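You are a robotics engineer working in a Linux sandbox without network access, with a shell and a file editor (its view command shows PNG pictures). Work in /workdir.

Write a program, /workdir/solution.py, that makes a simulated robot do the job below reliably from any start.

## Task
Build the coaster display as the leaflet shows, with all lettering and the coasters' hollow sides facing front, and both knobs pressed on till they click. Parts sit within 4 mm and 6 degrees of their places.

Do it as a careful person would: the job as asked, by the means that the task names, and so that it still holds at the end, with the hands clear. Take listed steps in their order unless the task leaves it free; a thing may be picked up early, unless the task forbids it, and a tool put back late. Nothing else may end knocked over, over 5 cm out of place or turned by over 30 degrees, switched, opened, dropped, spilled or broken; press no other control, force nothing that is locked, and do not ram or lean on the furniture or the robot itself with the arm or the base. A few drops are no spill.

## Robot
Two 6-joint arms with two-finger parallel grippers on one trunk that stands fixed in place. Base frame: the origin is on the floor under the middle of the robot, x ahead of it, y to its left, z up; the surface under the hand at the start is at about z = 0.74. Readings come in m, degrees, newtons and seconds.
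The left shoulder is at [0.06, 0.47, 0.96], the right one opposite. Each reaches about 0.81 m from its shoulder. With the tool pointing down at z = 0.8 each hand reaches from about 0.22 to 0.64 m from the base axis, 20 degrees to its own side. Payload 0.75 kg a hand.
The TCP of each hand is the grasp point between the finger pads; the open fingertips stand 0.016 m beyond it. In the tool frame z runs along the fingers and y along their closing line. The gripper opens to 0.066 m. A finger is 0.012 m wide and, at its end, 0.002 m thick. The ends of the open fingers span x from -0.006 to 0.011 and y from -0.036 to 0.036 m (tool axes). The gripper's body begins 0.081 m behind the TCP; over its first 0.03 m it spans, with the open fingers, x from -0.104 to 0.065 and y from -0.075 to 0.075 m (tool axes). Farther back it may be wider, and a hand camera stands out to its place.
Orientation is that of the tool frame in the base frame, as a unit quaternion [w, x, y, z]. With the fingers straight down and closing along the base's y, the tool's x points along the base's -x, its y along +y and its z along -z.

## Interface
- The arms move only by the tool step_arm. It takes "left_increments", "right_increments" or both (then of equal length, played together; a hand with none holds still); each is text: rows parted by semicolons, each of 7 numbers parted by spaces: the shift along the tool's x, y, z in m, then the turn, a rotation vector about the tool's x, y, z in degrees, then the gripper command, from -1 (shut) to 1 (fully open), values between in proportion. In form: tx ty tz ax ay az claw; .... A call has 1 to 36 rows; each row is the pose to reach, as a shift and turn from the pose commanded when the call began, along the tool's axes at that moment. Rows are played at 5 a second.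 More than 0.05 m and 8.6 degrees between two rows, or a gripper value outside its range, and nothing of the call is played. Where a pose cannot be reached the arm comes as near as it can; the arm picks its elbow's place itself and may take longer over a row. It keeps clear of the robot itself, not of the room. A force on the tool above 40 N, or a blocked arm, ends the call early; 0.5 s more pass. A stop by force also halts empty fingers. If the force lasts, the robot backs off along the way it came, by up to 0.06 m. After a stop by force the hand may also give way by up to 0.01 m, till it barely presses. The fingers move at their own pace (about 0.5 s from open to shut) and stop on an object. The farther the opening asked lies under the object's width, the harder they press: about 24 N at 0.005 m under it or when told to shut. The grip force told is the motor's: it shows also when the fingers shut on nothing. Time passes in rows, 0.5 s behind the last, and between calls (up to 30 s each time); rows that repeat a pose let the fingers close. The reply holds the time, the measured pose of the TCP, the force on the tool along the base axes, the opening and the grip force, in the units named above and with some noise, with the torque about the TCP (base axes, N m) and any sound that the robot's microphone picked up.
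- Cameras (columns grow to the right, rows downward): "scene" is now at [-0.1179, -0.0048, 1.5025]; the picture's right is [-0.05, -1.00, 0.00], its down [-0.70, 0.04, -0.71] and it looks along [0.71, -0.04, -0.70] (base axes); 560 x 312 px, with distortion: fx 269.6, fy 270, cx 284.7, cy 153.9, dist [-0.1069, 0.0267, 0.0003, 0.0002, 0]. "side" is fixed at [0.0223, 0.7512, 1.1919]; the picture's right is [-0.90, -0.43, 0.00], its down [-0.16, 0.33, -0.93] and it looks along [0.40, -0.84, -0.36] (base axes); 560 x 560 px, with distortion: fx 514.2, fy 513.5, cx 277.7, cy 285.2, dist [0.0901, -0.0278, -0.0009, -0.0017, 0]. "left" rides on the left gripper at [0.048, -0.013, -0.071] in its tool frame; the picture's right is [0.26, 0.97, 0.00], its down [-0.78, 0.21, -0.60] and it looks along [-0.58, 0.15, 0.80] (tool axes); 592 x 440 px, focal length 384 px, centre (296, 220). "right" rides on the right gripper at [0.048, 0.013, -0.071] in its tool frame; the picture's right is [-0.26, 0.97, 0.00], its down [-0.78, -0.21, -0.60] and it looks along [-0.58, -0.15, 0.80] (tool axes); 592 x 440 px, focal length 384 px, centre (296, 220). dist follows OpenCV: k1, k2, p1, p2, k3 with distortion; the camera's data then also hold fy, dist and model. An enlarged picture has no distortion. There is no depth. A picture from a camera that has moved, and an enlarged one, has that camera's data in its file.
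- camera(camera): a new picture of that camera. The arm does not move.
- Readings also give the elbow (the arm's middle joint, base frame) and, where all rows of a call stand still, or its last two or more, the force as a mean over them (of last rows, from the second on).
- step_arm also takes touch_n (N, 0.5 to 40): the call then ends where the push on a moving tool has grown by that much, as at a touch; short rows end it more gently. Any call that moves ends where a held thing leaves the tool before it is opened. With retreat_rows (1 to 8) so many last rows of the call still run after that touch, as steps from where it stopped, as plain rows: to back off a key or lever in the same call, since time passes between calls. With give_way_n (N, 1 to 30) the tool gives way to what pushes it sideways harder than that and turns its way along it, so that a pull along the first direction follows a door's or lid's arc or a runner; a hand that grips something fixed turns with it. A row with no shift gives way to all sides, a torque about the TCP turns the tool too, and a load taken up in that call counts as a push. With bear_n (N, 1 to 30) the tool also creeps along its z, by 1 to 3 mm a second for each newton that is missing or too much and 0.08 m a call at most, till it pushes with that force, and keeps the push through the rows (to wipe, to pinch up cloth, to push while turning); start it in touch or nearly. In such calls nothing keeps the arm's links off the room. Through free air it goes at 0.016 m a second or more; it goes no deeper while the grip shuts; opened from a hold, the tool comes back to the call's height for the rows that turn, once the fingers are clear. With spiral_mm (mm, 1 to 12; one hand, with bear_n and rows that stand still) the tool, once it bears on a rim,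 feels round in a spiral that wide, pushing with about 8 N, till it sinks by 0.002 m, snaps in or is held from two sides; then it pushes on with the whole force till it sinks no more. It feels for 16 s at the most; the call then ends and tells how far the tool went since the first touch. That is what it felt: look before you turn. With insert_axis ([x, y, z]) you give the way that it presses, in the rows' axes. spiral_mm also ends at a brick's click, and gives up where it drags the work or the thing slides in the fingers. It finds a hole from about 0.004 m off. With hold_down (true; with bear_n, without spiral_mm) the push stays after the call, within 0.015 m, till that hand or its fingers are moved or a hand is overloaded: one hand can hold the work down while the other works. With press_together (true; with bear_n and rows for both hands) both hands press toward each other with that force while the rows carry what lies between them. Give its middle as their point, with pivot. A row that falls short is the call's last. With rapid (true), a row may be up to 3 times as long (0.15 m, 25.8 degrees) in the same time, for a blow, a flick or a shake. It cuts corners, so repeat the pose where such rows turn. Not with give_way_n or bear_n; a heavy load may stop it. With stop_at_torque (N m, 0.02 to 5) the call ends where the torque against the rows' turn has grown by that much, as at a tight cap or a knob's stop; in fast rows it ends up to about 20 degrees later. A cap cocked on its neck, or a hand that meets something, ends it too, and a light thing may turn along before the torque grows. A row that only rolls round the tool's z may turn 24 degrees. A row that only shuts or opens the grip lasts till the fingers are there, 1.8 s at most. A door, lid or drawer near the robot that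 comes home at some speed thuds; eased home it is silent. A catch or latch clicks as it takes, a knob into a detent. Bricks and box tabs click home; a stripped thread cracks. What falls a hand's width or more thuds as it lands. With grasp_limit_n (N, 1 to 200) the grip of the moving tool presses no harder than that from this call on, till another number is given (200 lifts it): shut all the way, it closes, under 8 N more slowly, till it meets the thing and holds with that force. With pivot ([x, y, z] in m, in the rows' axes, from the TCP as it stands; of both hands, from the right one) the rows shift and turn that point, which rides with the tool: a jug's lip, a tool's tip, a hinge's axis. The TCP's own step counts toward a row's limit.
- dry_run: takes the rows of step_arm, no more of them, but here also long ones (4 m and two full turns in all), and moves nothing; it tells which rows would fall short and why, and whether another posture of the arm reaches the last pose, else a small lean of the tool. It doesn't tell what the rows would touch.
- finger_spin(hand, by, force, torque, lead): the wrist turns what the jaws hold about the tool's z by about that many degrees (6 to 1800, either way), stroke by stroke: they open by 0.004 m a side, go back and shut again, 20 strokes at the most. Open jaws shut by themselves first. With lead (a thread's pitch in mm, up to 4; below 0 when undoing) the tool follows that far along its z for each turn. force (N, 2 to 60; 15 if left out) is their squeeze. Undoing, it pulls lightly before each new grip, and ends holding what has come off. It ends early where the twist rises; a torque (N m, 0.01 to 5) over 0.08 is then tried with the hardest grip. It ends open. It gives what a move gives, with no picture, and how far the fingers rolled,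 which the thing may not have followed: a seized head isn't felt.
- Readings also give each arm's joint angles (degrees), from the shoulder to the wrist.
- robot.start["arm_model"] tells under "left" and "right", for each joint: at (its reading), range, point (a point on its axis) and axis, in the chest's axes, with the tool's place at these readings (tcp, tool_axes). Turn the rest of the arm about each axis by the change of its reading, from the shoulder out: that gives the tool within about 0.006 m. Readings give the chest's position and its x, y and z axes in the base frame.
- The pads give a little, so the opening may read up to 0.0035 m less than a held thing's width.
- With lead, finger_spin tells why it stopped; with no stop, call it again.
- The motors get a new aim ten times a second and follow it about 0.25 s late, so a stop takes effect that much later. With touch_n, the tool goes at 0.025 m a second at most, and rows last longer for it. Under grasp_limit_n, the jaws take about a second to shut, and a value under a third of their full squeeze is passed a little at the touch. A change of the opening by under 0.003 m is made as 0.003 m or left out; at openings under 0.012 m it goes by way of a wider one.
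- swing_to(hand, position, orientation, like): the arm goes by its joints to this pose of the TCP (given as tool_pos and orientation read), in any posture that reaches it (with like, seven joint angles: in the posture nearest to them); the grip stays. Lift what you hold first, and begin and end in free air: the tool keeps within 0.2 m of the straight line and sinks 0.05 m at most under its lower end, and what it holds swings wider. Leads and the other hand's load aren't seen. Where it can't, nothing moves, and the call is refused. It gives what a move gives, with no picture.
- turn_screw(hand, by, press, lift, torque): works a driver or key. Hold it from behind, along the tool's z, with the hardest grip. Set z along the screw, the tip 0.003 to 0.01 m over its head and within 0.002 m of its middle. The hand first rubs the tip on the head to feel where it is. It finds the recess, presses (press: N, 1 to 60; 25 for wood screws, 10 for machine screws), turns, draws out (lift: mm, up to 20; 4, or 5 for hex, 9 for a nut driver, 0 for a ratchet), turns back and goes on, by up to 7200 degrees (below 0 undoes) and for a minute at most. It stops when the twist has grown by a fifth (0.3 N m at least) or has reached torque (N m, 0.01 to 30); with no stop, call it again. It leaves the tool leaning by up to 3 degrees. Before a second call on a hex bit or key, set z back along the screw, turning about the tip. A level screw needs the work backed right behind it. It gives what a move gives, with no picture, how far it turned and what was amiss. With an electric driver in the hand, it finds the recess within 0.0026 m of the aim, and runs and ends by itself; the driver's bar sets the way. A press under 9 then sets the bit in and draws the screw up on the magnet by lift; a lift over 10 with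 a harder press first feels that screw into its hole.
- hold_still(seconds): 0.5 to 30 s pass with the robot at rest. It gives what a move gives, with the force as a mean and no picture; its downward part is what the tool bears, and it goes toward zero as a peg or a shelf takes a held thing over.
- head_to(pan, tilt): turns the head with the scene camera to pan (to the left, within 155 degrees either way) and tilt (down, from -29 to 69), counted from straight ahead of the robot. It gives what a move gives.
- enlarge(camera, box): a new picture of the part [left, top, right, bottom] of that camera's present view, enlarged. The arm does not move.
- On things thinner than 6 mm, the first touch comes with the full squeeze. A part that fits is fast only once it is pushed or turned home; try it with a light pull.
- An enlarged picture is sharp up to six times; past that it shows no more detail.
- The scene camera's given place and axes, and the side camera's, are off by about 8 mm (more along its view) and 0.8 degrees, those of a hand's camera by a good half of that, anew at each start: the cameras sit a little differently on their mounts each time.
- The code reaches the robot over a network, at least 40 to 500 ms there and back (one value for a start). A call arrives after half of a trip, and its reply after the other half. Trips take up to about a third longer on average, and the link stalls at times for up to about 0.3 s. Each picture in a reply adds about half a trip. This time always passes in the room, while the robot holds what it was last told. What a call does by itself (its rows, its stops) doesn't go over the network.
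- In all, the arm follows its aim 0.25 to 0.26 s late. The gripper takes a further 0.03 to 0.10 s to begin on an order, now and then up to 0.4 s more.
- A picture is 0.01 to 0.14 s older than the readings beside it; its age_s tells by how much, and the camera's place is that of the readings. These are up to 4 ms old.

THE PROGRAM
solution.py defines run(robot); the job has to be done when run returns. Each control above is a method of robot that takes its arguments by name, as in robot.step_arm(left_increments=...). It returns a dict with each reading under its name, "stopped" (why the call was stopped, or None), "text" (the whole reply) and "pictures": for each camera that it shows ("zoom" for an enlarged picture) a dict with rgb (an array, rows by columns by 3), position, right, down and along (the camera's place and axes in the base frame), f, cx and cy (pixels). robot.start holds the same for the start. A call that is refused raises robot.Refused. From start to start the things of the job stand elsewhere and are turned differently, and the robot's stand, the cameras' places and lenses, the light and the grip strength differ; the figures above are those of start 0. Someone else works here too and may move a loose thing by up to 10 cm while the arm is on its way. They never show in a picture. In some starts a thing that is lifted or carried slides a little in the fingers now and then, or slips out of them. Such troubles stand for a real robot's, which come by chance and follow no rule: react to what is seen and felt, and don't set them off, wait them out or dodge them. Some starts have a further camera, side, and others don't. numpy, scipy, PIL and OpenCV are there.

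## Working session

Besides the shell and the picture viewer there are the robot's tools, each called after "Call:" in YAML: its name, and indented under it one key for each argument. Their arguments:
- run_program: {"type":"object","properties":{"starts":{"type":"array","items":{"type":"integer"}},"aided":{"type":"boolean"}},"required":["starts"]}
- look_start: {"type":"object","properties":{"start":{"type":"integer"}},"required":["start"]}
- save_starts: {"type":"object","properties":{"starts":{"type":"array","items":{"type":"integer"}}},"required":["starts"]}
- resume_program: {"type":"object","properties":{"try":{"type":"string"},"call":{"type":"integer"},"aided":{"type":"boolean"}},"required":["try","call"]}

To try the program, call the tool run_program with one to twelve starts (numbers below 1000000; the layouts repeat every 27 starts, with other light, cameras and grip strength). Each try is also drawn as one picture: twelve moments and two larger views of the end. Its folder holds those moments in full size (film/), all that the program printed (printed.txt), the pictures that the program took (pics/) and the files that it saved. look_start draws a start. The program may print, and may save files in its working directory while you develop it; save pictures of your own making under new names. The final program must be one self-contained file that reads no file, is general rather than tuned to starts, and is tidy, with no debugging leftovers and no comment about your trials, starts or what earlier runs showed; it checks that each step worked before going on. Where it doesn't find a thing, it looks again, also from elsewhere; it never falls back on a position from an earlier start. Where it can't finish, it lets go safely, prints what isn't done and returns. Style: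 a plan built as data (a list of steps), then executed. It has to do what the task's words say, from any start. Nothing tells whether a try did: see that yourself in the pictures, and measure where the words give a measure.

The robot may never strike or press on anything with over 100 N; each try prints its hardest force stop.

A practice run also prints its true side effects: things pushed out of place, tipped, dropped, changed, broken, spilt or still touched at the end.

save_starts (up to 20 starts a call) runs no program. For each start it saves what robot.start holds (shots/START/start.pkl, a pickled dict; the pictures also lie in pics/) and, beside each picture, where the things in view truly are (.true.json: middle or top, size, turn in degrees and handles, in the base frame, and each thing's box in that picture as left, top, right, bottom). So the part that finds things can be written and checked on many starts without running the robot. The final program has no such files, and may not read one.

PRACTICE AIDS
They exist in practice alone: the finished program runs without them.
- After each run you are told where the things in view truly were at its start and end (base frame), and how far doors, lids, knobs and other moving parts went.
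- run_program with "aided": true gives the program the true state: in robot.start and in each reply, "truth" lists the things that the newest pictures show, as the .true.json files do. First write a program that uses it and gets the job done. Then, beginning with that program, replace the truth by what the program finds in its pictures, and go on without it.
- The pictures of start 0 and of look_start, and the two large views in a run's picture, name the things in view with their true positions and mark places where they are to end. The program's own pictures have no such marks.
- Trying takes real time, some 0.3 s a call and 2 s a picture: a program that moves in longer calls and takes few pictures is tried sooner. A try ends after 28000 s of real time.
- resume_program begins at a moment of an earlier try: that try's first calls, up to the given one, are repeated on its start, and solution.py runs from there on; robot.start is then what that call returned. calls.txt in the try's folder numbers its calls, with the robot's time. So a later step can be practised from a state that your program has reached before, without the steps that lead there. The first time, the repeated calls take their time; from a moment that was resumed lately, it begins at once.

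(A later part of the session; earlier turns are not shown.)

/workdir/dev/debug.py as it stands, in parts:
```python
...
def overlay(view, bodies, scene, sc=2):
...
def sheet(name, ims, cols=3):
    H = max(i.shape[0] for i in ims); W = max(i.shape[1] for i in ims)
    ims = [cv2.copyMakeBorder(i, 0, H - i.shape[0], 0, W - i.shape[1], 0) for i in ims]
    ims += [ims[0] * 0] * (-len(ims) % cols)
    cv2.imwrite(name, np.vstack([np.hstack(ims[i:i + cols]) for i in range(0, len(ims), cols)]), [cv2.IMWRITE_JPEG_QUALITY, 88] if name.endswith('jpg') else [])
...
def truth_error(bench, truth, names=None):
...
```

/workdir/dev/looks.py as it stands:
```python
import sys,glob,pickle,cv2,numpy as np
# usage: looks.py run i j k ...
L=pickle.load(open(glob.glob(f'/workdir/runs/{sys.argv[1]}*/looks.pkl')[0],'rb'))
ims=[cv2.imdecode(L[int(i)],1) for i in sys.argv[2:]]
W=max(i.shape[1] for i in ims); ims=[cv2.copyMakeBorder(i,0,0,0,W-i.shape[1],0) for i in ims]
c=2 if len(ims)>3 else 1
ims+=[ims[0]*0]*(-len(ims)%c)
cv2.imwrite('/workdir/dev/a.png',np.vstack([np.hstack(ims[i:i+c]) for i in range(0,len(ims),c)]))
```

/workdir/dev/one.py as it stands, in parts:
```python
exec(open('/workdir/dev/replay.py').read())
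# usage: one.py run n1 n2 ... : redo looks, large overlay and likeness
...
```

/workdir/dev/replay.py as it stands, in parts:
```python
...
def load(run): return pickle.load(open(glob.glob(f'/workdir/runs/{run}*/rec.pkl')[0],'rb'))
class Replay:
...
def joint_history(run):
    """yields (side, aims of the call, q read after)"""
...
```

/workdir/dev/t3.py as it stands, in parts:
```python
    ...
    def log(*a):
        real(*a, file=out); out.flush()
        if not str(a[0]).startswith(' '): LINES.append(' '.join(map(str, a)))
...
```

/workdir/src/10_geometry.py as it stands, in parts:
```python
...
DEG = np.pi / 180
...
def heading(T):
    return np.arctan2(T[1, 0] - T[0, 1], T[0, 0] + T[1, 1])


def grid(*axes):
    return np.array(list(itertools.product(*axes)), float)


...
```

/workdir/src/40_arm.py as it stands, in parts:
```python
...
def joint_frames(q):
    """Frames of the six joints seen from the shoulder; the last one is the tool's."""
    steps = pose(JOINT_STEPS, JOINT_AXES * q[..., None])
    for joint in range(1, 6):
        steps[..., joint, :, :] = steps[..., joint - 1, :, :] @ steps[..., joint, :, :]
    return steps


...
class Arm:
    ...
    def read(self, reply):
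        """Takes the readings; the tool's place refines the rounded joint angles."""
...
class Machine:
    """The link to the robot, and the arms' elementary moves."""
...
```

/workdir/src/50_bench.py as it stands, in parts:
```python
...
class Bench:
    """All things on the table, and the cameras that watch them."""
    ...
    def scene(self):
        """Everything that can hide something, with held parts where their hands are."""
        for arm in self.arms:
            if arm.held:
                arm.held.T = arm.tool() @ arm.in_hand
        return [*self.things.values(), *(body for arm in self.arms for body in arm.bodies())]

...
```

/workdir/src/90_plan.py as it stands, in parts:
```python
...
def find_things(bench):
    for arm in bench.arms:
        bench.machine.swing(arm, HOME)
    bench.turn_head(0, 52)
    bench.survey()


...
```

Call:
run_program:
  starts: [4,8,14,21,7,26]
  aided: true

```text
start 4: the program ran to its end; ended at 1354 s after 886 calls; force stops 0; side effects: none; picture: runs/021_start4/film.png
truly, at the start (base frame, m): terrazzo display plinth middle [0.587, -0.003, 0.777], turned -88.0 degrees; slotted oak riser middle [0.462, -0.006, 0.771], turned -88.0 degrees; purple display coaster middle [0.484, -0.326, 0.8], turned -88.0 degrees; blue display coaster middle [0.646, -0.305, 0.8], turned -88.0 degrees; green display coaster middle [0.376, -0.329, 0.8], turned -88.0 degrees; yellow display coaster middle [0.538, -0.308, 0.8], turned -88.0 degrees; orange display coaster middle [0.43, -0.311, 0.8], turned -88.0 degrees; red display coaster middle [0.592, -0.323, 0.8], turned -88.0 degrees; sign post middle [0.608, 0.338, 0.852], turned -88.0 degrees; sign post middle [0.61, 0.268, 0.852], turned -88.0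 degrees; header sign middle [0.382, -0.009, 0.769], turned -88.0 degrees; black price tile middle [0.429, 0.298, 0.774], turned -88.0 degrees; white price tile middle [0.369, 0.296, 0.774], turned -88.0 degrees; post knob middle [0.518, 0.335, 0.762], turned -88.0 degrees; post knob middle [0.521, 0.243, 0.762], turned 167.0 degrees; coaster display work board middle [0.502, -0.005, 0.753], turned -88.0 degrees
truly, at the end (base frame, m): terrazzo display plinth middle [0.41, 0.0, 0.777], turned -89.0 degrees; slotted oak riser middle [0.448, 0.0, 0.813], turned -88.0 degrees; purple display coaster middle [0.445, 0.109, 0.868], turned -89.0 degrees; blue display coaster middle [0.448, 0.002, 0.868], turned -88.0 degrees; green display coaster middle [0.45, -0.103, 0.868], turned -89.0 degrees; yellow display coaster middle [0.396, 0.105, 0.823], turned -89.0 degrees; orange display coaster middle [0.399, -0.002, 0.823], turned -89.0 degrees; red display coaster middle [0.401, -0.105, 0.823], turned -89.0 degrees; sign post middle [0.443, 0.181, 0.871], turned -8.0 degrees; sign post middle [0.452, -0.179, 0.871], turned -170.0 degrees; header sign middle [0.448, 0.0, 0.943], turned -88.0 degrees; black price tile middle [0.361, 0.051, 0.8], turned -89.0 degrees; white price tile middle [0.364, -0.055, 0.8], turned -89.0 degrees; post knob middle [0.443, 0.181, 0.977], turned 171.0 degrees; post knob middle [0.452, -0.179, 0.977], turned 15.0 degrees
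knob 2 left 0.81 838

start 8: the program ran to its end; ended at 1233 s after 875 calls; force stops 0; side effects: none; picture: runs/021_start8/film.png
truly, at the start (base frame, m): terrazzo display plinth middle [0.553, -0.011, 0.777], turned -91.0 degrees; slotted oak riser middle [0.393, 0.047, 0.771], turned -91.0 degrees; purple display coaster middle [0.433, -0.328, 0.8], turned -91.0 degrees; blue display coaster middle [0.595, -0.316, 0.8], turned -91.0 degrees; green display coaster middle [0.325, -0.326, 0.8], turned -91.0 degrees; yellow display coaster middle [0.487, -0.314, 0.8], turned -91.0 degrees; orange display coaster middle [0.379, -0.311, 0.8], turned -91.0 degrees; red display coaster middle [0.541, -0.331, 0.8], turned -91.0 degrees; sign post middle [0.591, 0.328, 0.852], turned -91.0 degrees; sign post middle [0.59, 0.258, 0.852], turned -91.0 degrees; header sign middle [0.348, -0.006, 0.769], turned -91.0 degrees; black price tile middle [0.411, 0.298, 0.774], turned -91.0 degrees; white price tile middle [0.351, 0.299, 0.774], turned -91.0 degrees; post knob middle [0.522, 0.375, 0.762], turned 97.0 degrees; post knob middle [0.516, 0.258, 0.762], turned -80.0 degrees; coaster display work board middle [0.468, -0.009, 0.753], turned -91.0 degrees
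truly, at the end (base frame, m): terrazzo display plinth middle [0.377, -0.002, 0.777], turned -89.0 degrees; slotted oak riser middle [0.414, -0.002, 0.813], turned -89.0 degrees; purple display coaster middle [0.413, 0.103, 0.868], turned -90.0 degrees; blue display coaster middle [0.414, -0.003, 0.868], turned -90.0 degrees; green display coaster middle [0.415, -0.105, 0.868], turned -89.0 degrees; yellow display coaster middle [0.364, 0.105, 0.823], turned -90.0 degrees; orange display coaster middle [0.365, 0.001, 0.823], turned -89.0 degrees; red display coaster middle [0.366, -0.105, 0.823], turned -90.0 degrees; sign post middle [0.412, 0.179, 0.871], turned -136.0 degrees; sign post middle [0.416, -0.181, 0.871], turned -129.0 degrees; header sign middle [0.415, -0.001, 0.943], turned -89.0 degrees; black price tile middle [0.328, 0.05, 0.8], turned -89.0 degrees; white price tile middle [0.33, -0.056, 0.8], turned -90.0 degrees; post knob middle [0.412, 0.179, 0.977], turned -175.0 degrees; post knob middle [0.416, -0.181, 0.977], turned -119.0 degrees
knob 2 left 0.80 825

start 14: the program crashed; ended at 7 s after 12 calls; force stops 0; side effects: none; picture: runs/021_start14/film.png
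truly, at the start (base frame, m): terrazzo display plinth middle [0.541, -0.011, 0.777], turned 83.0 degrees; slotted oak riser middle [0.421, -0.041, 0.771], turned -91.0 degrees; purple display coaster middle [0.43, -0.361, 0.8], turned -91.0 degrees; blue display coaster middle [0.592, -0.347, 0.8], turned -91.0 degrees; green display coaster middle [0.322, -0.359, 0.8], turned -91.0 degrees; yellow display coaster middle [0.484, -0.345, 0.8], turned -91.0 degrees; orange display coaster middle [0.376, -0.344, 0.8], turned -91.0 degrees; red display coaster middle [0.538, -0.362, 0.8], turned -91.0 degrees; sign post middle [0.58, 0.297, 0.852], turned -91.0 degrees; sign post middle [0.579, 0.227, 0.852], turned -91.0 degrees; header sign middle [0.365, -0.04, 0.769], turned -95.0 degrees; black price tile middle [0.4, 0.265, 0.774], turned -91.0 degrees; white price tile middle [0.34, 0.265, 0.774], turned -91.0 degrees; post knob middle [0.475, 0.313, 0.762], turned 6.0 degrees; post knob middle [0.489, 0.229, 0.762], turned -91.0 degrees; coaster display work board middle [0.461, -0.041, 0.753], turned -91.0 degrees
truly, at the end (base frame, m): terrazzo display plinth middle [0.541, -0.011, 0.777], turned 83.0 degrees; slotted oak riser middle [0.421, -0.041, 0.771], turned -91.0 degrees; purple display coaster middle [0.43, -0.361, 0.8], turned -91.0 degrees; blue display coaster middle [0.592, -0.347, 0.8], turned -91.0 degrees; green display coaster middle [0.322, -0.359, 0.8], turned -91.0 degrees; yellow display coaster middle [0.484, -0.345, 0.8], turned -91.0 degrees; orange display coaster middle [0.376, -0.344, 0.8], turned -91.0 degrees; red display coaster middle [0.538, -0.362, 0.8], turned -91.0 degrees; sign post middle [0.58, 0.297, 0.852],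 turned -91.0 degrees; sign post middle [0.579, 0.227, 0.852], turned -91.0 degrees; header sign middle [0.365, -0.04, 0.769], turned -95.0 degrees; black price tile middle [0.4, 0.265, 0.774], turned -91.0 degrees; white price tile middle [0.34, 0.265, 0.774], turned -91.0 degrees; post knob middle [0.475, 0.313, 0.762], turned 6.0 degrees; post knob middle [0.489, 0.229, 0.762], turned -91.0 degrees
on.py", line 1052, in read_sign
    dark, light = np.percentile(levels, (15, 90))
                  ~~~~~~~~~~~~~^^^^^^^^^^^^^^^^^^
    return _quantile_unchecked(
        a, q, axis, out, overwrite_input, method, keepdims, weights)
    return _ureduce(a,
                    func=_quantile_ureduce_func,
    ...<5 lines>...
                    overwrite_input=overwrite_input,
                    method=method)
    r = func(a, **kwargs)
    result = _quantile(arr,
                       quantiles=q,
    ...<2 lines>...
                       out=out,
                       weights=wgt)
    slices_having_nans = np.isnan(arr[-1, ...])
                                  ~~~^^^^^^^^^
IndexError: index -1 is out of bounds for axis 0 with size 0

During handling of the above exception, another exception occurred:

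Traceback (most recent call last):
  File "solution.py", line 1767, in run
    finally: R.save(); dump(b); real(*[l[:110] for l in LINES[:-1] if l.startswith(('TROUBLE', 'back'))], LINES[-1], sep=' | ')
                       ~~~~^^^
  File "solution.py", line 1748, in dump
    pickle.dump(state_of(b), open('state.pkl', 'wb'))
                ~~~~~~~~^^^
  File "solution.py", line 1750, in state_of
    return dict(table=b.table.T, head=b.head, white=b.white, things=[(x.name, x.kind, x.T, x.base and x.base.name) for x in b.things.values()],
                      ^^^^^^^^^
AttributeError: 'NoneType' object has no attribute 'T'

start 21: the program ran to its end; ended at 678 s after 386 calls; force stops 3, the hardest at 53 N; side effects: cd price white is still touched; picture: runs/021_start21/film.png
truly, at the start (base frame, m): terrazzo display plinth middle [0.567, 0.012, 0.773], turned -91.0 degrees; slotted oak riser middle [0.363, -0.065, 0.771], turned 94.0 degrees; purple display coaster middle [0.388, -0.322, 0.8], turned -90.0 degrees; blue display coaster middle [0.55, -0.306, 0.8], turned -90.0 degrees; green display coaster middle [0.28, -0.322, 0.8], turned -90.0 degrees; yellow display coaster middle [0.442, -0.306, 0.8], turned -90.0 degrees; orange display coaster middle [0.334, -0.306, 0.8], turned -90.0 degrees; red display coaster middle [0.496, -0.322, 0.8], turned -90.0 degrees; sign post middle [0.531, 0.338, 0.852], turned -90.0 degrees; sign post middle [0.531, 0.268, 0.852], turned -90.0 degrees; header sign middle [0.295, -0.002, 0.769], turned -90.0 degrees; black price tile middle [0.351, 0.303, 0.774], turned -90.0 degrees; white price tile middle [0.291, 0.303, 0.774], turned -90.0 degrees; post knob middle [0.461, 0.349, 0.762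], turned 28.0 degrees; post knob middle [0.449, 0.197, 0.762], turned -17.0 degrees; coaster display work board middle [0.415, -0.002, 0.753], turned -90.0 degrees
truly, at the end (base frame, m): terrazzo display plinth middle [0.415, -0.001, 0.777], turned -89.0 degrees; slotted oak riser middle [0.452, -0.001, 0.813], turned 92.0 degrees; purple display coaster middle [0.288, -0.34, 0.8], turned -89.0 degrees; blue display coaster middle [0.45, -0.32, 0.8], turned -89.0 degrees; green display coaster middle [0.184, -0.343, 0.8], turned -88.0 degrees; yellow display coaster middle [0.342, -0.323, 0.8], turned -89.0 degrees; orange display coaster middle [0.234, -0.325, 0.8], turned -89.0 degrees; red display coaster middle [0.396, -0.337, 0.8], turned -89.0 degrees; sign post middle [0.414, 0.323, 0.852], turned -82.0 degrees; sign post middle [0.415, 0.253, 0.852], turned -104.0 degrees; header sign middle [0.425, 0.443, 0.76], turned 180.0 degrees; black price tile middle [0.235, 0.285, 0.774], turned -89.0 degrees; white price tile middle [0.178, 0.283, 0.778], turned -89.0 degrees; post knob middle [0.35, 0.333, 0.762], turned 28.0 degrees; post knob middle [0.305, 0.311, 0.762], turned -16.0 degrees
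TROUBLE the riser is not where it was 72 | TROUBLE the move was stopped: stopped in row 26 (left hand): the force on the tool passed its limit at 51 N (t | TROUBLE the move was stopped: stopped in row 26 (left hand): the force on the tool passed its limit at 48 N (t | TROUBLE the move was stopped: stopped in row 26 (left hand): the force on the tool passed its limit at 53 N (t | FAILED the move was stopped: stopped in row 26 (left hand): the force on the tool passed its limit at 53 N (the readings are from after the stop); the commanded pose is now the measured one

start 7: the program ran to its end; ended at 1505 s after 959 calls; force stops 0; side effects: none; picture: runs/021_start7/film.png
truly, at the start (base frame, m): terrazzo display plinth middle [0.503, -0.013, 0.777], turned -89.0 degrees; slotted oak riser middle [0.378, -0.014, 0.771], turned -89.0 degrees; purple display coaster middle [0.394, -0.334, 0.8], turned -89.0 degrees; blue display coaster middle [0.556, -0.316, 0.8], turned -89.0 degrees; green display coaster middle [0.286, -0.335, 0.8], turned -89.0 degrees; yellow display coaster middle [0.448, -0.317, 0.8], turned -89.0 degrees; orange display coaster middle [0.34, -0.318, 0.8], turned -89.0 degrees; red display coaster middle [0.502, -0.333, 0.8], turned -89.0 degrees; sign post middle [0.529, 0.327, 0.852], turned -89.0 degrees; sign post middle [0.53, 0.257, 0.852], turned -89.0 degrees; header sign middle [0.298, -0.015, 0.769], turned -89.0 degrees; black price tile middle [0.35, 0.291, 0.774], turned -89.0 degrees; white price tile middle [0.29, 0.29, 0.774], turned -89.0 degrees; post knob middle [0.4, 0.43, 0.753], turned -165.0 degrees; post knob middle [0.44, 0.257, 0.762], turned -89.0 degrees; coaster display work board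 middle [0.418, -0.014, 0.753], turned -89.0 degrees
truly, at the end (base frame, m): terrazzo display plinth middle [0.365, -0.008, 0.777], turned -84.0 degrees; slotted oak riser middle [0.403, -0.004, 0.813], turned -84.0 degrees; purple display coaster middle [0.392, 0.104, 0.868], turned -84.0 degrees; blue display coaster middle [0.403, -0.003, 0.868], turned -84.0 degrees; green display coaster middle [0.414, -0.109, 0.868], turned -84.0 degrees; yellow display coaster middle [0.343, 0.094, 0.823], turned -84.0 degrees; orange display coaster middle [0.354, -0.007, 0.823], turned -84.0 degrees; red display coaster middle [0.365, -0.117, 0.823], turned -84.0 degrees; sign post middle [0.384, 0.175, 0.871], turned -93.0 degrees; sign post middle [0.421, -0.184, 0.871], turned -142.0 degrees; header sign middle [0.402, -0.005, 0.943], turned -84.0 degrees; black price tile middle [0.312, 0.039, 0.8], turned -84.0 degrees; white price tile middle [0.323, -0.066, 0.8], turned -84.0 degrees; post knob middle [0.406, 0.418, 0.753], turned -163.0 degrees; post knob middle [0.421, -0.184, 0.977], turned -174.0 degrees
TROUBLE the knob 2 is not where it was 897 | TROUBLE the knob 2 is not where it was 916 | TROUBLE the left hand did not close on the knob 2 945 | FAILED the left hand did not close on the knob 2

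start 26: the program ran to its end; ended at 564 s after 359 calls; force stops 1, the hardest at 40 N; side effects: none; picture: runs/021_start26/film.png
truly, at the start (base frame, m): terrazzo display plinth middle [0.574, -0.046, 0.777], turned 88.0 degrees; slotted oak riser middle [0.462, -0.131, 0.771], turned 93.0 degrees; purple display coaster middle [0.488, -0.376, 0.8], turned -89.0 degrees; blue display coaster middle [0.65, -0.356, 0.8], turned -89.0 degrees; green display coaster middle [0.38, -0.379, 0.8], turned -89.0 degrees; yellow display coaster middle [0.542, -0.359, 0.8], turned -89.0 degrees; orange display coaster middle [0.434, -0.361, 0.8], turned -89.0 degrees; red display coaster middle [0.596, -0.373, 0.8], turned -89.0 degrees; sign post middle [0.614, 0.288, 0.852], turned -89.0 degrees; sign post middle [0.615, 0.218, 0.852], turned -89.0 degrees; header sign middle [0.387, -0.058, 0.769], turned -89.0 degrees; black price tile middle [0.434, 0.248, 0.774], turned -89.0 degrees; white price tile middle [0.374, 0.247, 0.774], turned -89.0 degrees; post knob middle [0.531, 0.332, 0.762], turned 139.0 degrees; post knob middle [0.533, 0.225, 0.762], turned -35.0 degrees; coaster display work board middle [0.507, -0.055, 0.753], turned -89.0 degrees
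truly, at the end (base frame, m): terrazzo display plinth middle [0.411, -0.026, 0.777], turned 90.0 degrees; slotted oak riser middle [0.374, -0.026, 0.813], turned 90.0 degrees; purple display coaster middle [0.487, -0.376, 0.8], turned -89.0 degrees; blue display coaster middle [0.648, -0.356, 0.8], turned -89.0 degrees; green display coaster middle [0.379, -0.378, 0.8], turned -89.0 degrees; yellow display coaster middle [0.541, -0.358, 0.8], turned -89.0 degrees; orange display coaster middle [0.433, -0.361, 0.8], turned -89.0 degrees; red display coaster middle [0.595, -0.373, 0.8], turned -89.0 degrees; sign post middle [0.612, 0.288, 0.852], turned -89.0 degrees; sign post middle [0.375, -0.195, 0.885], turned -163.0 degrees; header sign middle [0.53, -0.559, 0.76], turned -178.0 degrees; black price tile middle [0.433, 0.248, 0.774], turned -89.0 degrees; white price tile middle [0.373, 0.247, 0.774], turned -89.0 degrees; post knob middle [0.53, 0.333, 0.762], turned 139.0 degrees; post knob middle [0.532, 0.226, 0.762], turned -35.0 degrees
back: the move was stopped: stopped in row 15 (left hand): the arm was blocked (hand on something outside); th | TROUBLE the move was stopped: stopped in row 5 (left hand): the force on the tool passed its limit at 40 N (th | TROUBLE the post 1 is not where it was 323 | TROUBLE the post 1 is not where it was 343 | FAILED the post 1 is not where it was
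```

```bash
cd /workdir && cat > dev/surv.py <<'EOF'
exec(open('/workdir/dev/replay.py').read())
for run in sys.argv[1:]:
    R=Replay(run); b=Bench(Machine(R)); V=[]
    oz=Bench.zoom
    def z(s,*a,**k): V.append(oz(s,*a,**k)); return V[-1]
    Bench.zoom=z
    try: find_things(b)
    except Exception as e: print('EXC',repr(e))
    Bench.zoom=oz
    T=[r['truth'] for n,k,r in R.log[:R.i] if r.get('truth')]
    print(run,truth_error(b,max(T,key=len),['plinth','riser','sign','knob 1','knob 2']) if T else '',[int(np.degrees(heading(b[n].T))) for n in ('plinth','sign')])
sheet('/workdir/dev/a.png',[overlay(v,b.things.values(),b.scene(),2) for v in (V[7],V[2],V[5],V[6])],2)
EOF
python dev/surv.py 021_start14
```

```text
EXC IndexError('index -1 is out of bounds for axis 0 with size 0')
021_start14 riser(1 1 0) sign(3 11 0) plinth(-165 12 5) knob1(0 -1 1) knob2(1 -1 1) [176, -5]
```

View /workdir/dev/a.png

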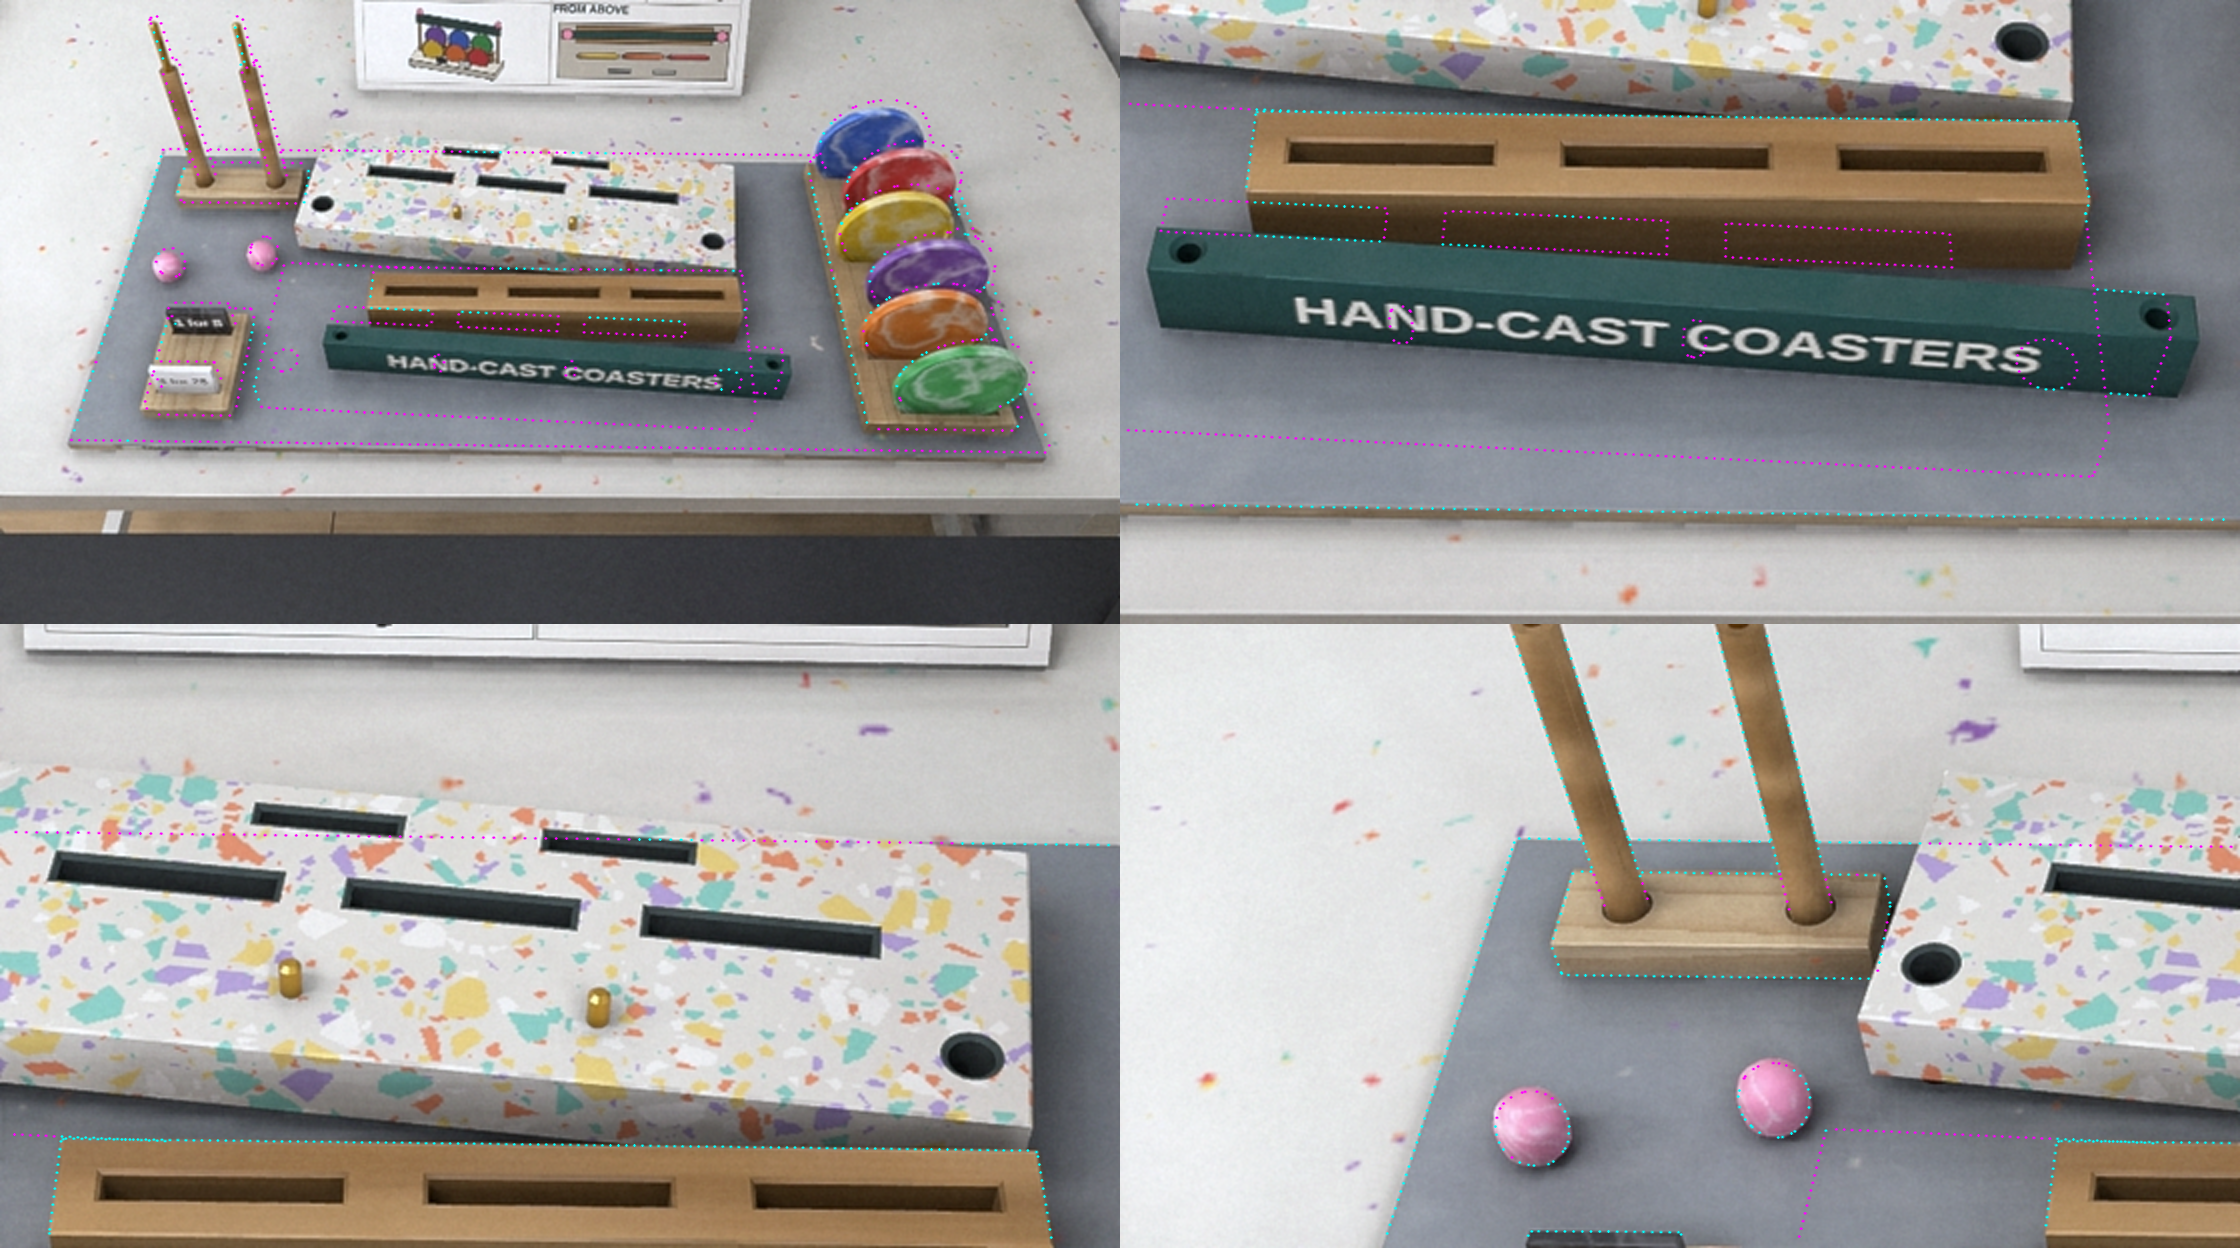

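```bash
cd /workdir && awk '/^post/,/^TROUBLE/' runs/021_start26/log.txt | cut -c1-170 | head -24; cat > dev/x.py <<'EOF'
exec(open('/workdir/dev/replay.py').read())
s,L=load('021_start26')
I=[i for i,(n,k,r) in enumerate(L) if r.get('stopped')]
for i in range(I[0]-5,I[-1]+2):
    n,k,r=L[i]
    if n=='step_arm': print(i,n,[len(v.split(';')) for v in k.values() if isinstance(v,str)],r.get('left_wrist_force'),r.get('left_tool_pos'),r.get('left_joint angles'),(r.get('stopped') or '')[:60])
EOF
python dev/x.py; head -12 runs/021_start21/log.txt | cut -c1-150
```

```text
post 1 left 1.40 257
   look 22 post 1 0.86 part [ 1.37 -0.85  0.02 -0.    0.1  -0.22] arm [-0.02  0.15  0.55]
  grip 0.0123 [ 1.12  1.04 -0.55 -0.2   0.01 -0.19]
   look 23 post 1 0.71 part [-1.85  0.27 32.09 -0.41 -0.11  0.26] arm [-0.08  0.62  0.11]
   look 24 post 1 0.73 part [-249.26 -418.59   35.83   -0.06   -0.77  -71.8 ] arm [ 0.01 -0.13  0.18]
   look 25 post 1 0.74 part [ -3.65   0.28 -19.42  -0.03   0.81   0.21] arm [-0.12  0.29 -0.29]
   entry [-2.2  -0.15 25.58 -0.25  0.35  0.33] [-0.2  3.9  1.4]
   25 [-2.18  0.04 20.21 -0.09  0.52  0.32] [-1.   5.2  2.2]
   22 [ 0.25  0.14 19.92 -0.05 -0.09  0.26] [0.2 1.7 2.2]
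   19 [ 0.6   0.21 19.56  0.08 -0.2   0.2 ] [-0.4 -0.2  0.8]
   16 [-0.12  0.82 15.19  0.11 -0.01  0.21] [-1.2  2.   1.5]
   13 [ 0.16  0.65 12.23  0.24  0.02  0.11] [ 0.6 -1.1  2. ]
   6 [ 2.48  1.28 11.73  0.   -0.65  0.26] [-0.5  1.3  4.9]
   -1 [ 5.72  0.67 11.65  0.19 -1.33 -0.01] [-1.1  3.8  7.8]
   wiggle [ 5.42 -1.8  11.6   0.41 -1.08 -0.28] [-1.  4.  7.]
   wiggle [ 5.06  3.64 10.49  0.4  -1.07  0.07] [ 1.4 -2.3  5.7]
   wiggle [ 4.78 -0.63  9.87  0.54 -0.94 -0.19] [ 0.  -0.6  6.4]
   wiggle [ 4.29  2.37  8.53  0.3  -0.84  0.06] [0.3 0.  4.9]
   -8 [ 7.22  1.89  8.1   0.24 -1.62 -0.07] [-0.3  2.5  8.4]
   wiggle [ 6.9   2.34  7.11  0.43 -1.25 -0.1 ] [0.  2.8 7.6]
   look 26 post 1 0.90 part [  3.31  -1.14 -31.57  -0.09   0.06  -0.14] arm [-0.29 -0.01 -0.34]
   seen [ 2.61  0.62  0.62  0.05 -0.16  0.02] [0.  2.8 7.6]
back: the move was stopped: stopped in row 15 (left hand): the arm was blocked (hand on something outside); the commanded pose is now the measured one
TROUBLE the move was stopped: stopped in row 5 (left hand): the force on the tool passed its limit at 40 N (the readings are from after the stop); the commanded pose is n
296 step_arm [30] [0.0, 2.8, 7.6] [0.3845, -0.2105, 0.9196] [69.7, 58.5, 0.0, 46.4, -71.6, 21.2, -105.8] 
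299 step_arm [6] [-0.2, 3.5, 4.0] [0.3849, -0.2106, 0.9195] [69.7, 58.5, 0.0, 46.3, -71.4, 21.2, -106.0] 
300 step_arm [15] [-0.4, -0.1, -3.2] [0.3834, -0.2084, 0.9279] [69.8, 57.5, 0.0, 45.0, -60.5, 23.4, -117.3] 
301 step_arm [36] [-2.4, 1.6, -0.4] [0.4058, -0.1865, 0.9149] [66.2, 56.3, 0.0, 44.9, -36.7, 25.6, -69.6] stopped in row 15 (left hand): the arm was blocked (hand on 
302 step_arm [20] [-6.1, 7.4, 4.3] [0.3777, -0.1657, 0.9189] [67.8, 48.9, 0.0, 56.2, -36.8, 26.6, -71.1] stopped in row 5 (left hand): the force on the tool passed i
303 step_arm [3] [-4.9, 8.6, 4.9] [0.378, -0.1658, 0.9193] [67.7, 48.9, 0.0, 56.1, -36.8, 26.6, -71.2] 
riser right 0.08 69
   follow riser 0.06 1.00 [68.32 19.5  -0.   -0.    0.    1.5 ]
TROUBLE the riser is not where it was 72
   follow riser 1.00 0.99 [ 3.48 -0.38  0.    0.   -0.    0.5 ]
   follow sign 0.98 0.98 [ 0.  0.  0.  0. -0. -0.]
   follow plinth 0.64 0.64 [-1.5  -0.01 -0.   -0.01 -0.02  0.  ]
   follow knob 1 0.91 0.88 [-0.02 -1.5  -0.    0.   -0.    0.  ]
   follow knob 2 0.86 0.85 [-0.  0. -0.  0. -0. -0.]
riser right 0.08 89
   follow riser 0.99 0.99 [ 0.  -0.   0.  -0.   0.   0.5]
   look 0 riser 1.00 part [ 0.24  0.02 -0.   -0.   -0.    0.08] arm [0.28 0.78 0.98]
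   follow riser 1.00 0.99 [ 0.  0. -0.  0.  0. -0.]
```

View /workdir/runs/021_start26/film.png

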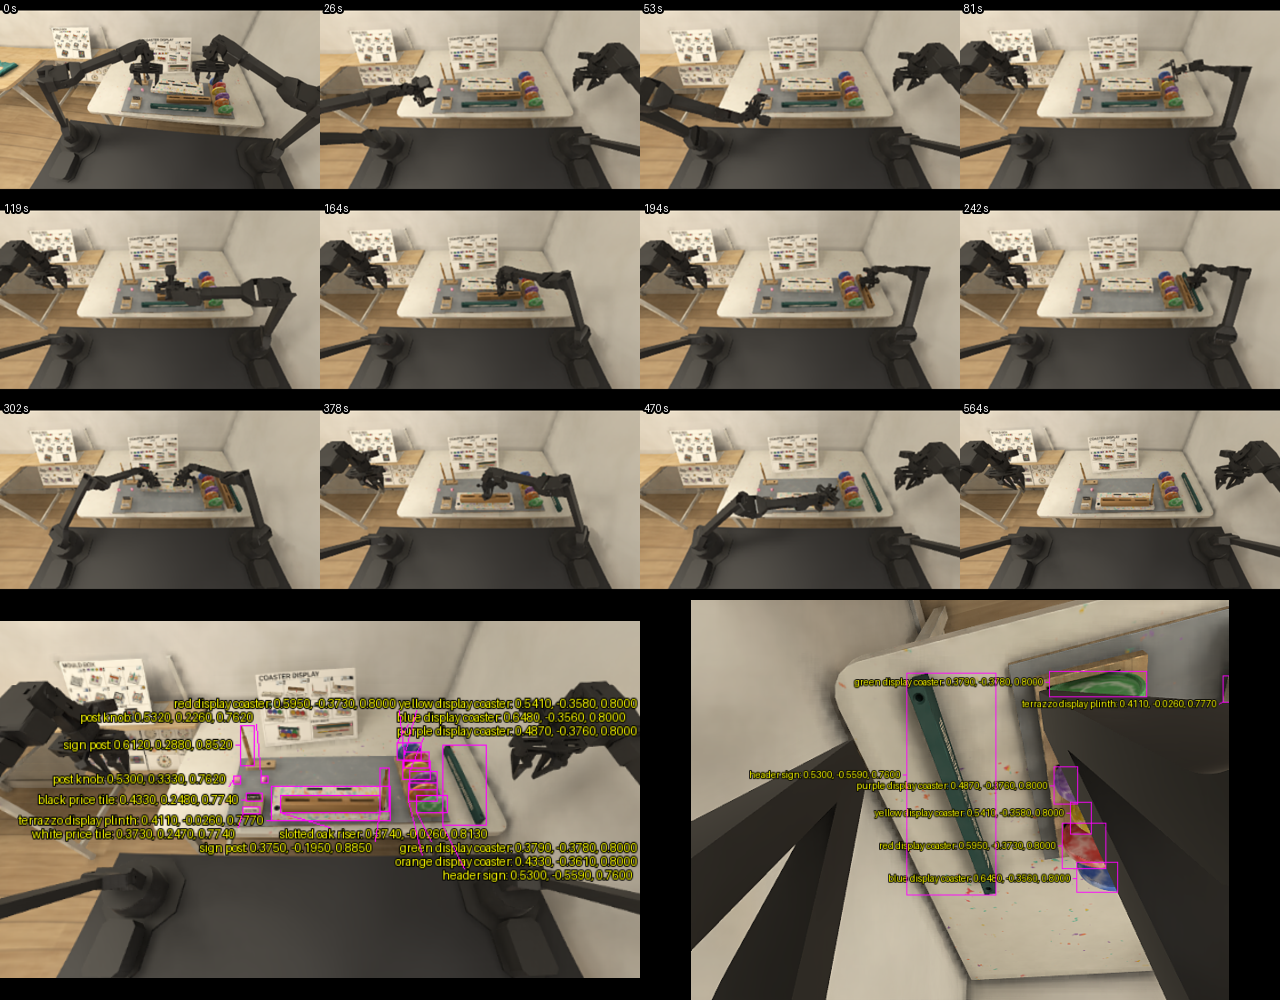

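```bash
cd /workdir && cat > dev/x.py <<'EOF'
exec(open('/workdir/dev/replay.py').read())
import matplotlib; matplotlib.use('Agg'); import matplotlib.pyplot as P
fig,ax=P.subplots(1,3,figsize=(16,5.5)); D=[[],[],[]]
for run in ('020_start1','020_start0','020_start3','021_start4','021_start8','021_start7','021_start26'):
    last={}
    for s,old,aims,q,r in joint_history(run):
        p=last.get(s); last[s]=q
        if p is None or r['stopped'] or abs(r[s+'_wrist_force'][2])>4.5 or len(aims)==36: continue
        F=joint_frames(q); R=lambda i:(F[i,:3,3]@np.array([np.cos(q[0]),np.sin(q[0]),0]))
        arms=[R(2)+R(4)+0.4*R(5), R(4)-R(2)+0.4*(R(5)-R(2)), R(5)-R(4)]
        path=np.vstack([old,aims])
        for k,j in enumerate((1,2,4)):
            d=path[-1,j]-path[max(0,len(path)-7),j]
            if abs(d)>1*DEG and (q[j]-p[j])*np.sign(d)>0.3*DEG: D[k].append((arms[k],np.sign(d),(aims[-1,j]-q[j])/DEG,len(run)*0+hash(run+s)%10))
for k in range(3):
    d=np.array(D[k]); 
    for sg,m in((1,'v'),(-1,'^')):
        e=d[d[:,1]==sg]; ax[k].scatter(e[:,0],e[:,2],c=e[:,3],marker=m,s=14,cmap='tab10'); c=np.polyfit(e[:,0],e[:,2],1); print(k,sg,c,np.std(e[:,2]-np.polyval(c,e[:,0])),len(e))
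    ax[k].grid()
P.tight_layout();P.savefig('dev/a.png',dpi=80)
EOF
python dev/x.py
```

```text
Traceback (most recent call last):
  File "/workdir/dev/x.py", line 2, in <module>
    import matplotlib; matplotlib.use('Agg'); import matplotlib.pyplot as P
    ^^^^^^^^^^^^^^^^^
ModuleNotFoundError: No module named 'matplotlib'
```

View /workdir/dev/a.png

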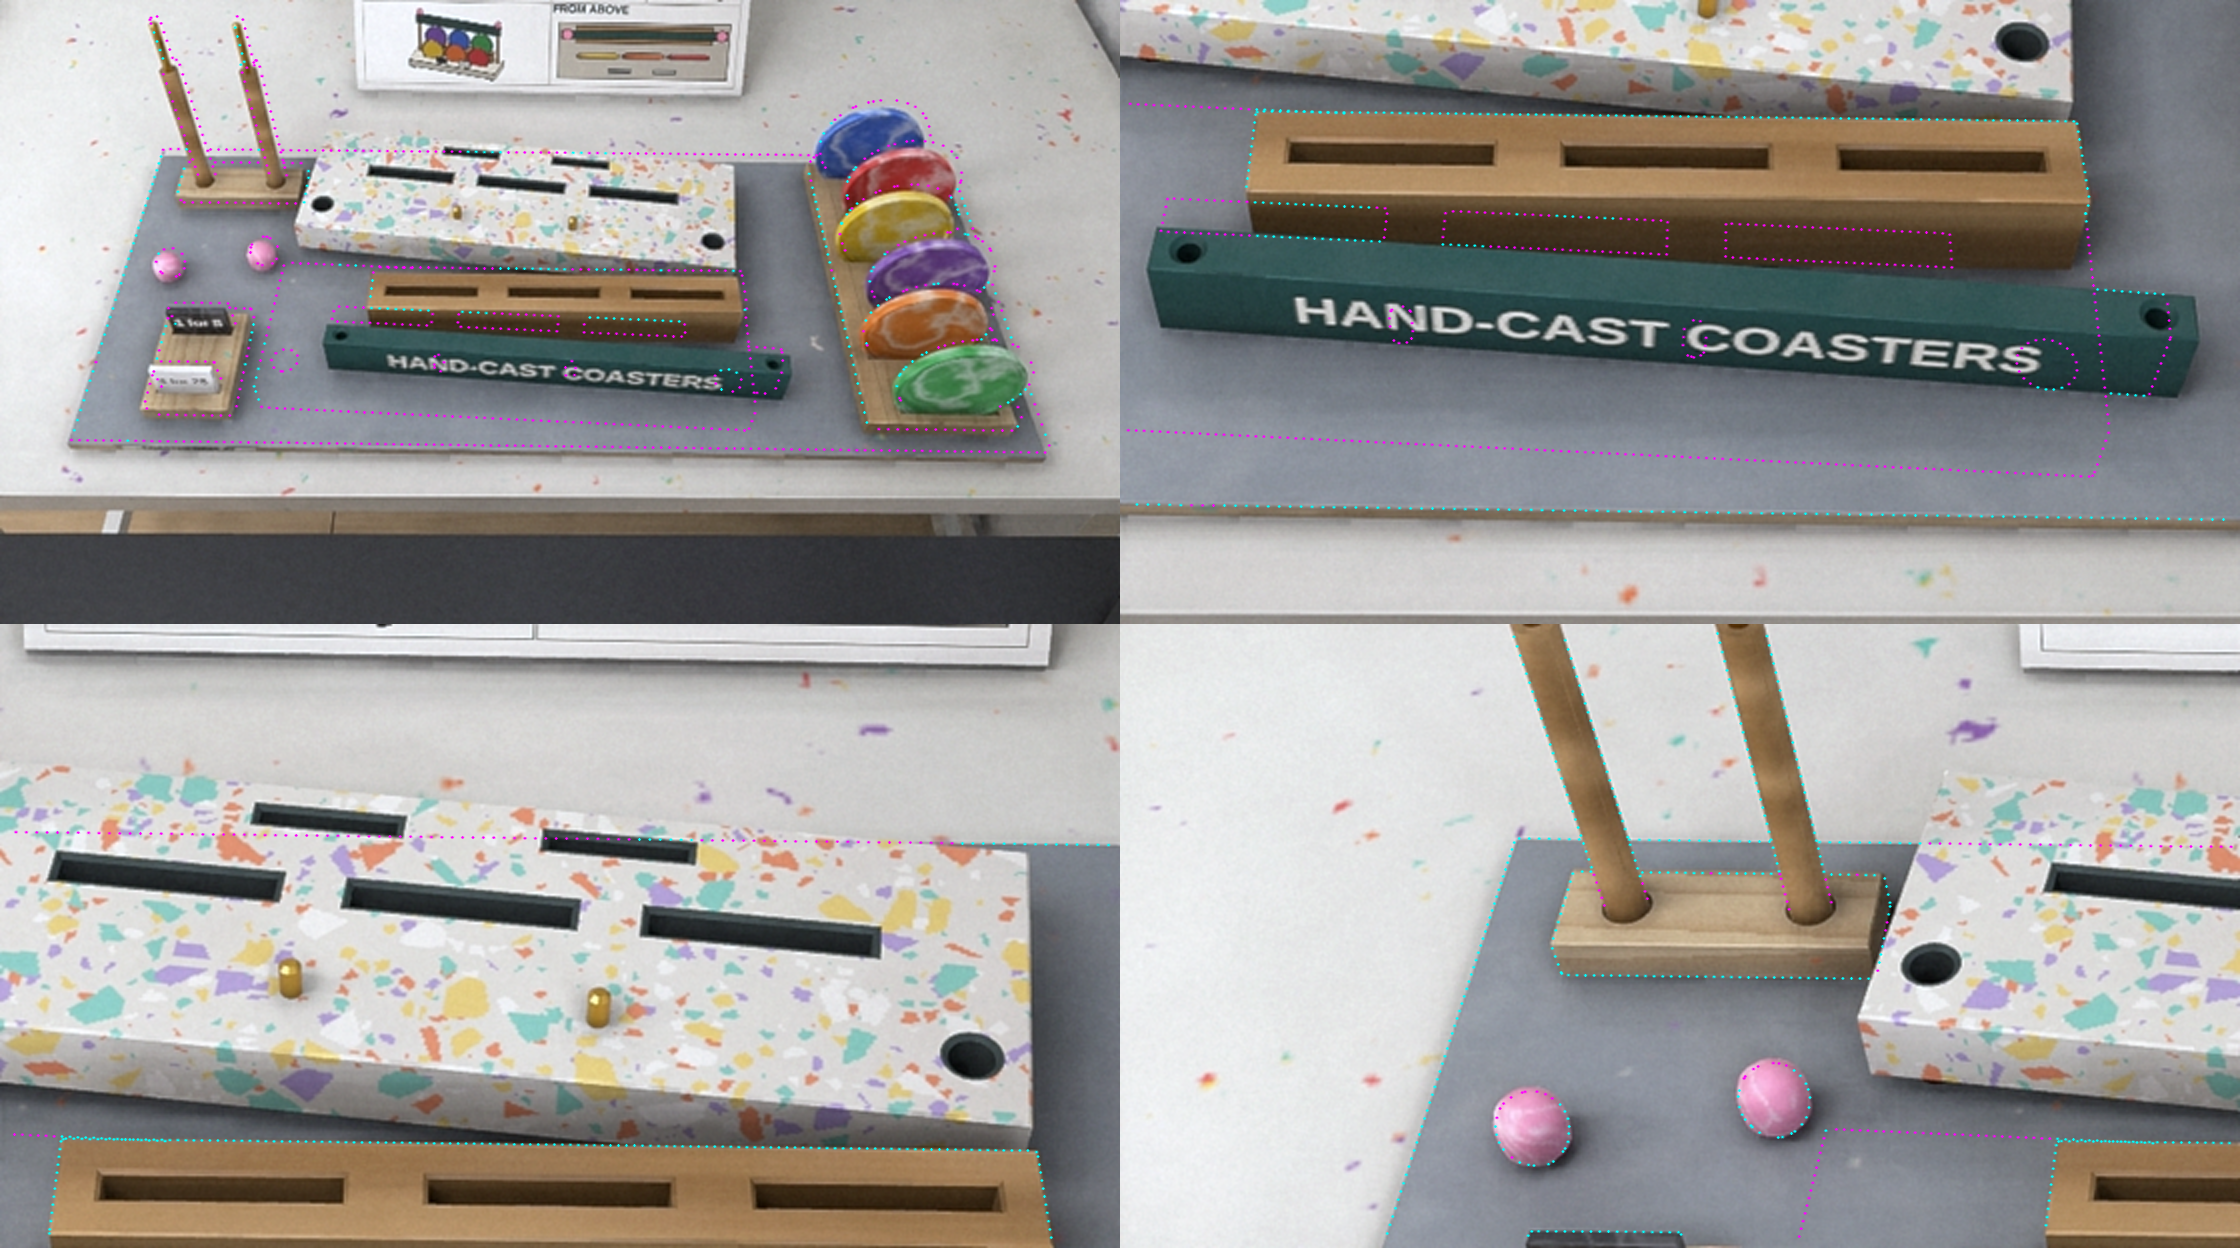

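```bash
cd /workdir && python - <<'EOF'
s=open('dev/x.py').read()
s=s.replace("import matplotlib; matplotlib.use('Agg'); import matplotlib.pyplot as P\nfig,ax=P.subplots(1,3,figsize=(16,5.5)); ","")
s=s[:s.index("for k in range(3):\n    d=np")]+'''
for k in range(3):
    d=np.array(D[k]); bins=np.percentile(d[:,0],[0,10,30,50,70,90,100])
    for sg in(1,-1):
        e=d[d[:,1]==sg]; c=np.polyfit(e[:,0],e[:,2],1); print(k,sg,c,'%.2f'%np.std(e[:,2]-np.polyval(c,e[:,0])),len(e),' '.join('%.2f:%.2f±%.2f'%(x[:,0].mean(),x[:,2].mean(),x[:,2].std()) for x in [e[(e[:,0]>=a)&(e[:,0]<=b)] for a,b in zip(bins,bins[1:])] if len(x)>2))
'''
open('dev/x.py','w').write(s)
EOF
python dev/x.py
```

```text
0 1 [-0.8   0.25] 0.31 372 0.59:-0.26±0.23 0.81:-0.33±0.25 0.94:-0.51±0.26 1.03:-0.60±0.32 1.08:-0.60±0.45
0 -1 [-1.74 -0.28] 0.40 473 0.18:-0.55±0.26 0.57:-1.36±0.32 0.82:-1.74±0.59 0.94:-1.81±0.35 1.02:-2.05±0.43 1.08:-2.39±0.34
1 1 [-4.25  1.77] 0.65 672 0.31:0.16±0.51 0.35:0.37±0.47 0.38:0.39±0.45 0.41:0.10±0.47 0.42:-0.16±0.35 0.45:-0.41±1.40
1 -1 [-0.16 -0.96] 0.56 359 0.31:-0.98±0.19 0.35:-0.96±0.35 0.39:-1.04±0.61 0.41:-1.06±0.52 0.42:-0.98±0.58 0.46:-1.12±0.76
2 1 [0.38 0.14] 0.46 372 -0.04:0.17±0.37 0.00:0.15±0.28 0.02:0.10±0.29 0.04:0.07±0.28 0.09:0.27±1.06 0.15:0.20±0.23
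2 -1 [0.23 0.1 ] 0.51 643 -0.06:0.08±0.30 0.00:0.01±0.27 0.02:-0.05±0.31 0.04:0.16±0.55 0.09:0.38±0.64 0.15:-0.14±0.43
```

```bash
cd /workdir && python dev/looks.py 021_start26 23 24 25 26; python -c "
import cv2
a=cv2.imread('dev/a.png'); cv2.imwrite('dev/a.png',cv2.resize(a,None,fx=.9,fy=.9,interpolation=cv2.INTER_AREA))"
```

```text
(no output)
```

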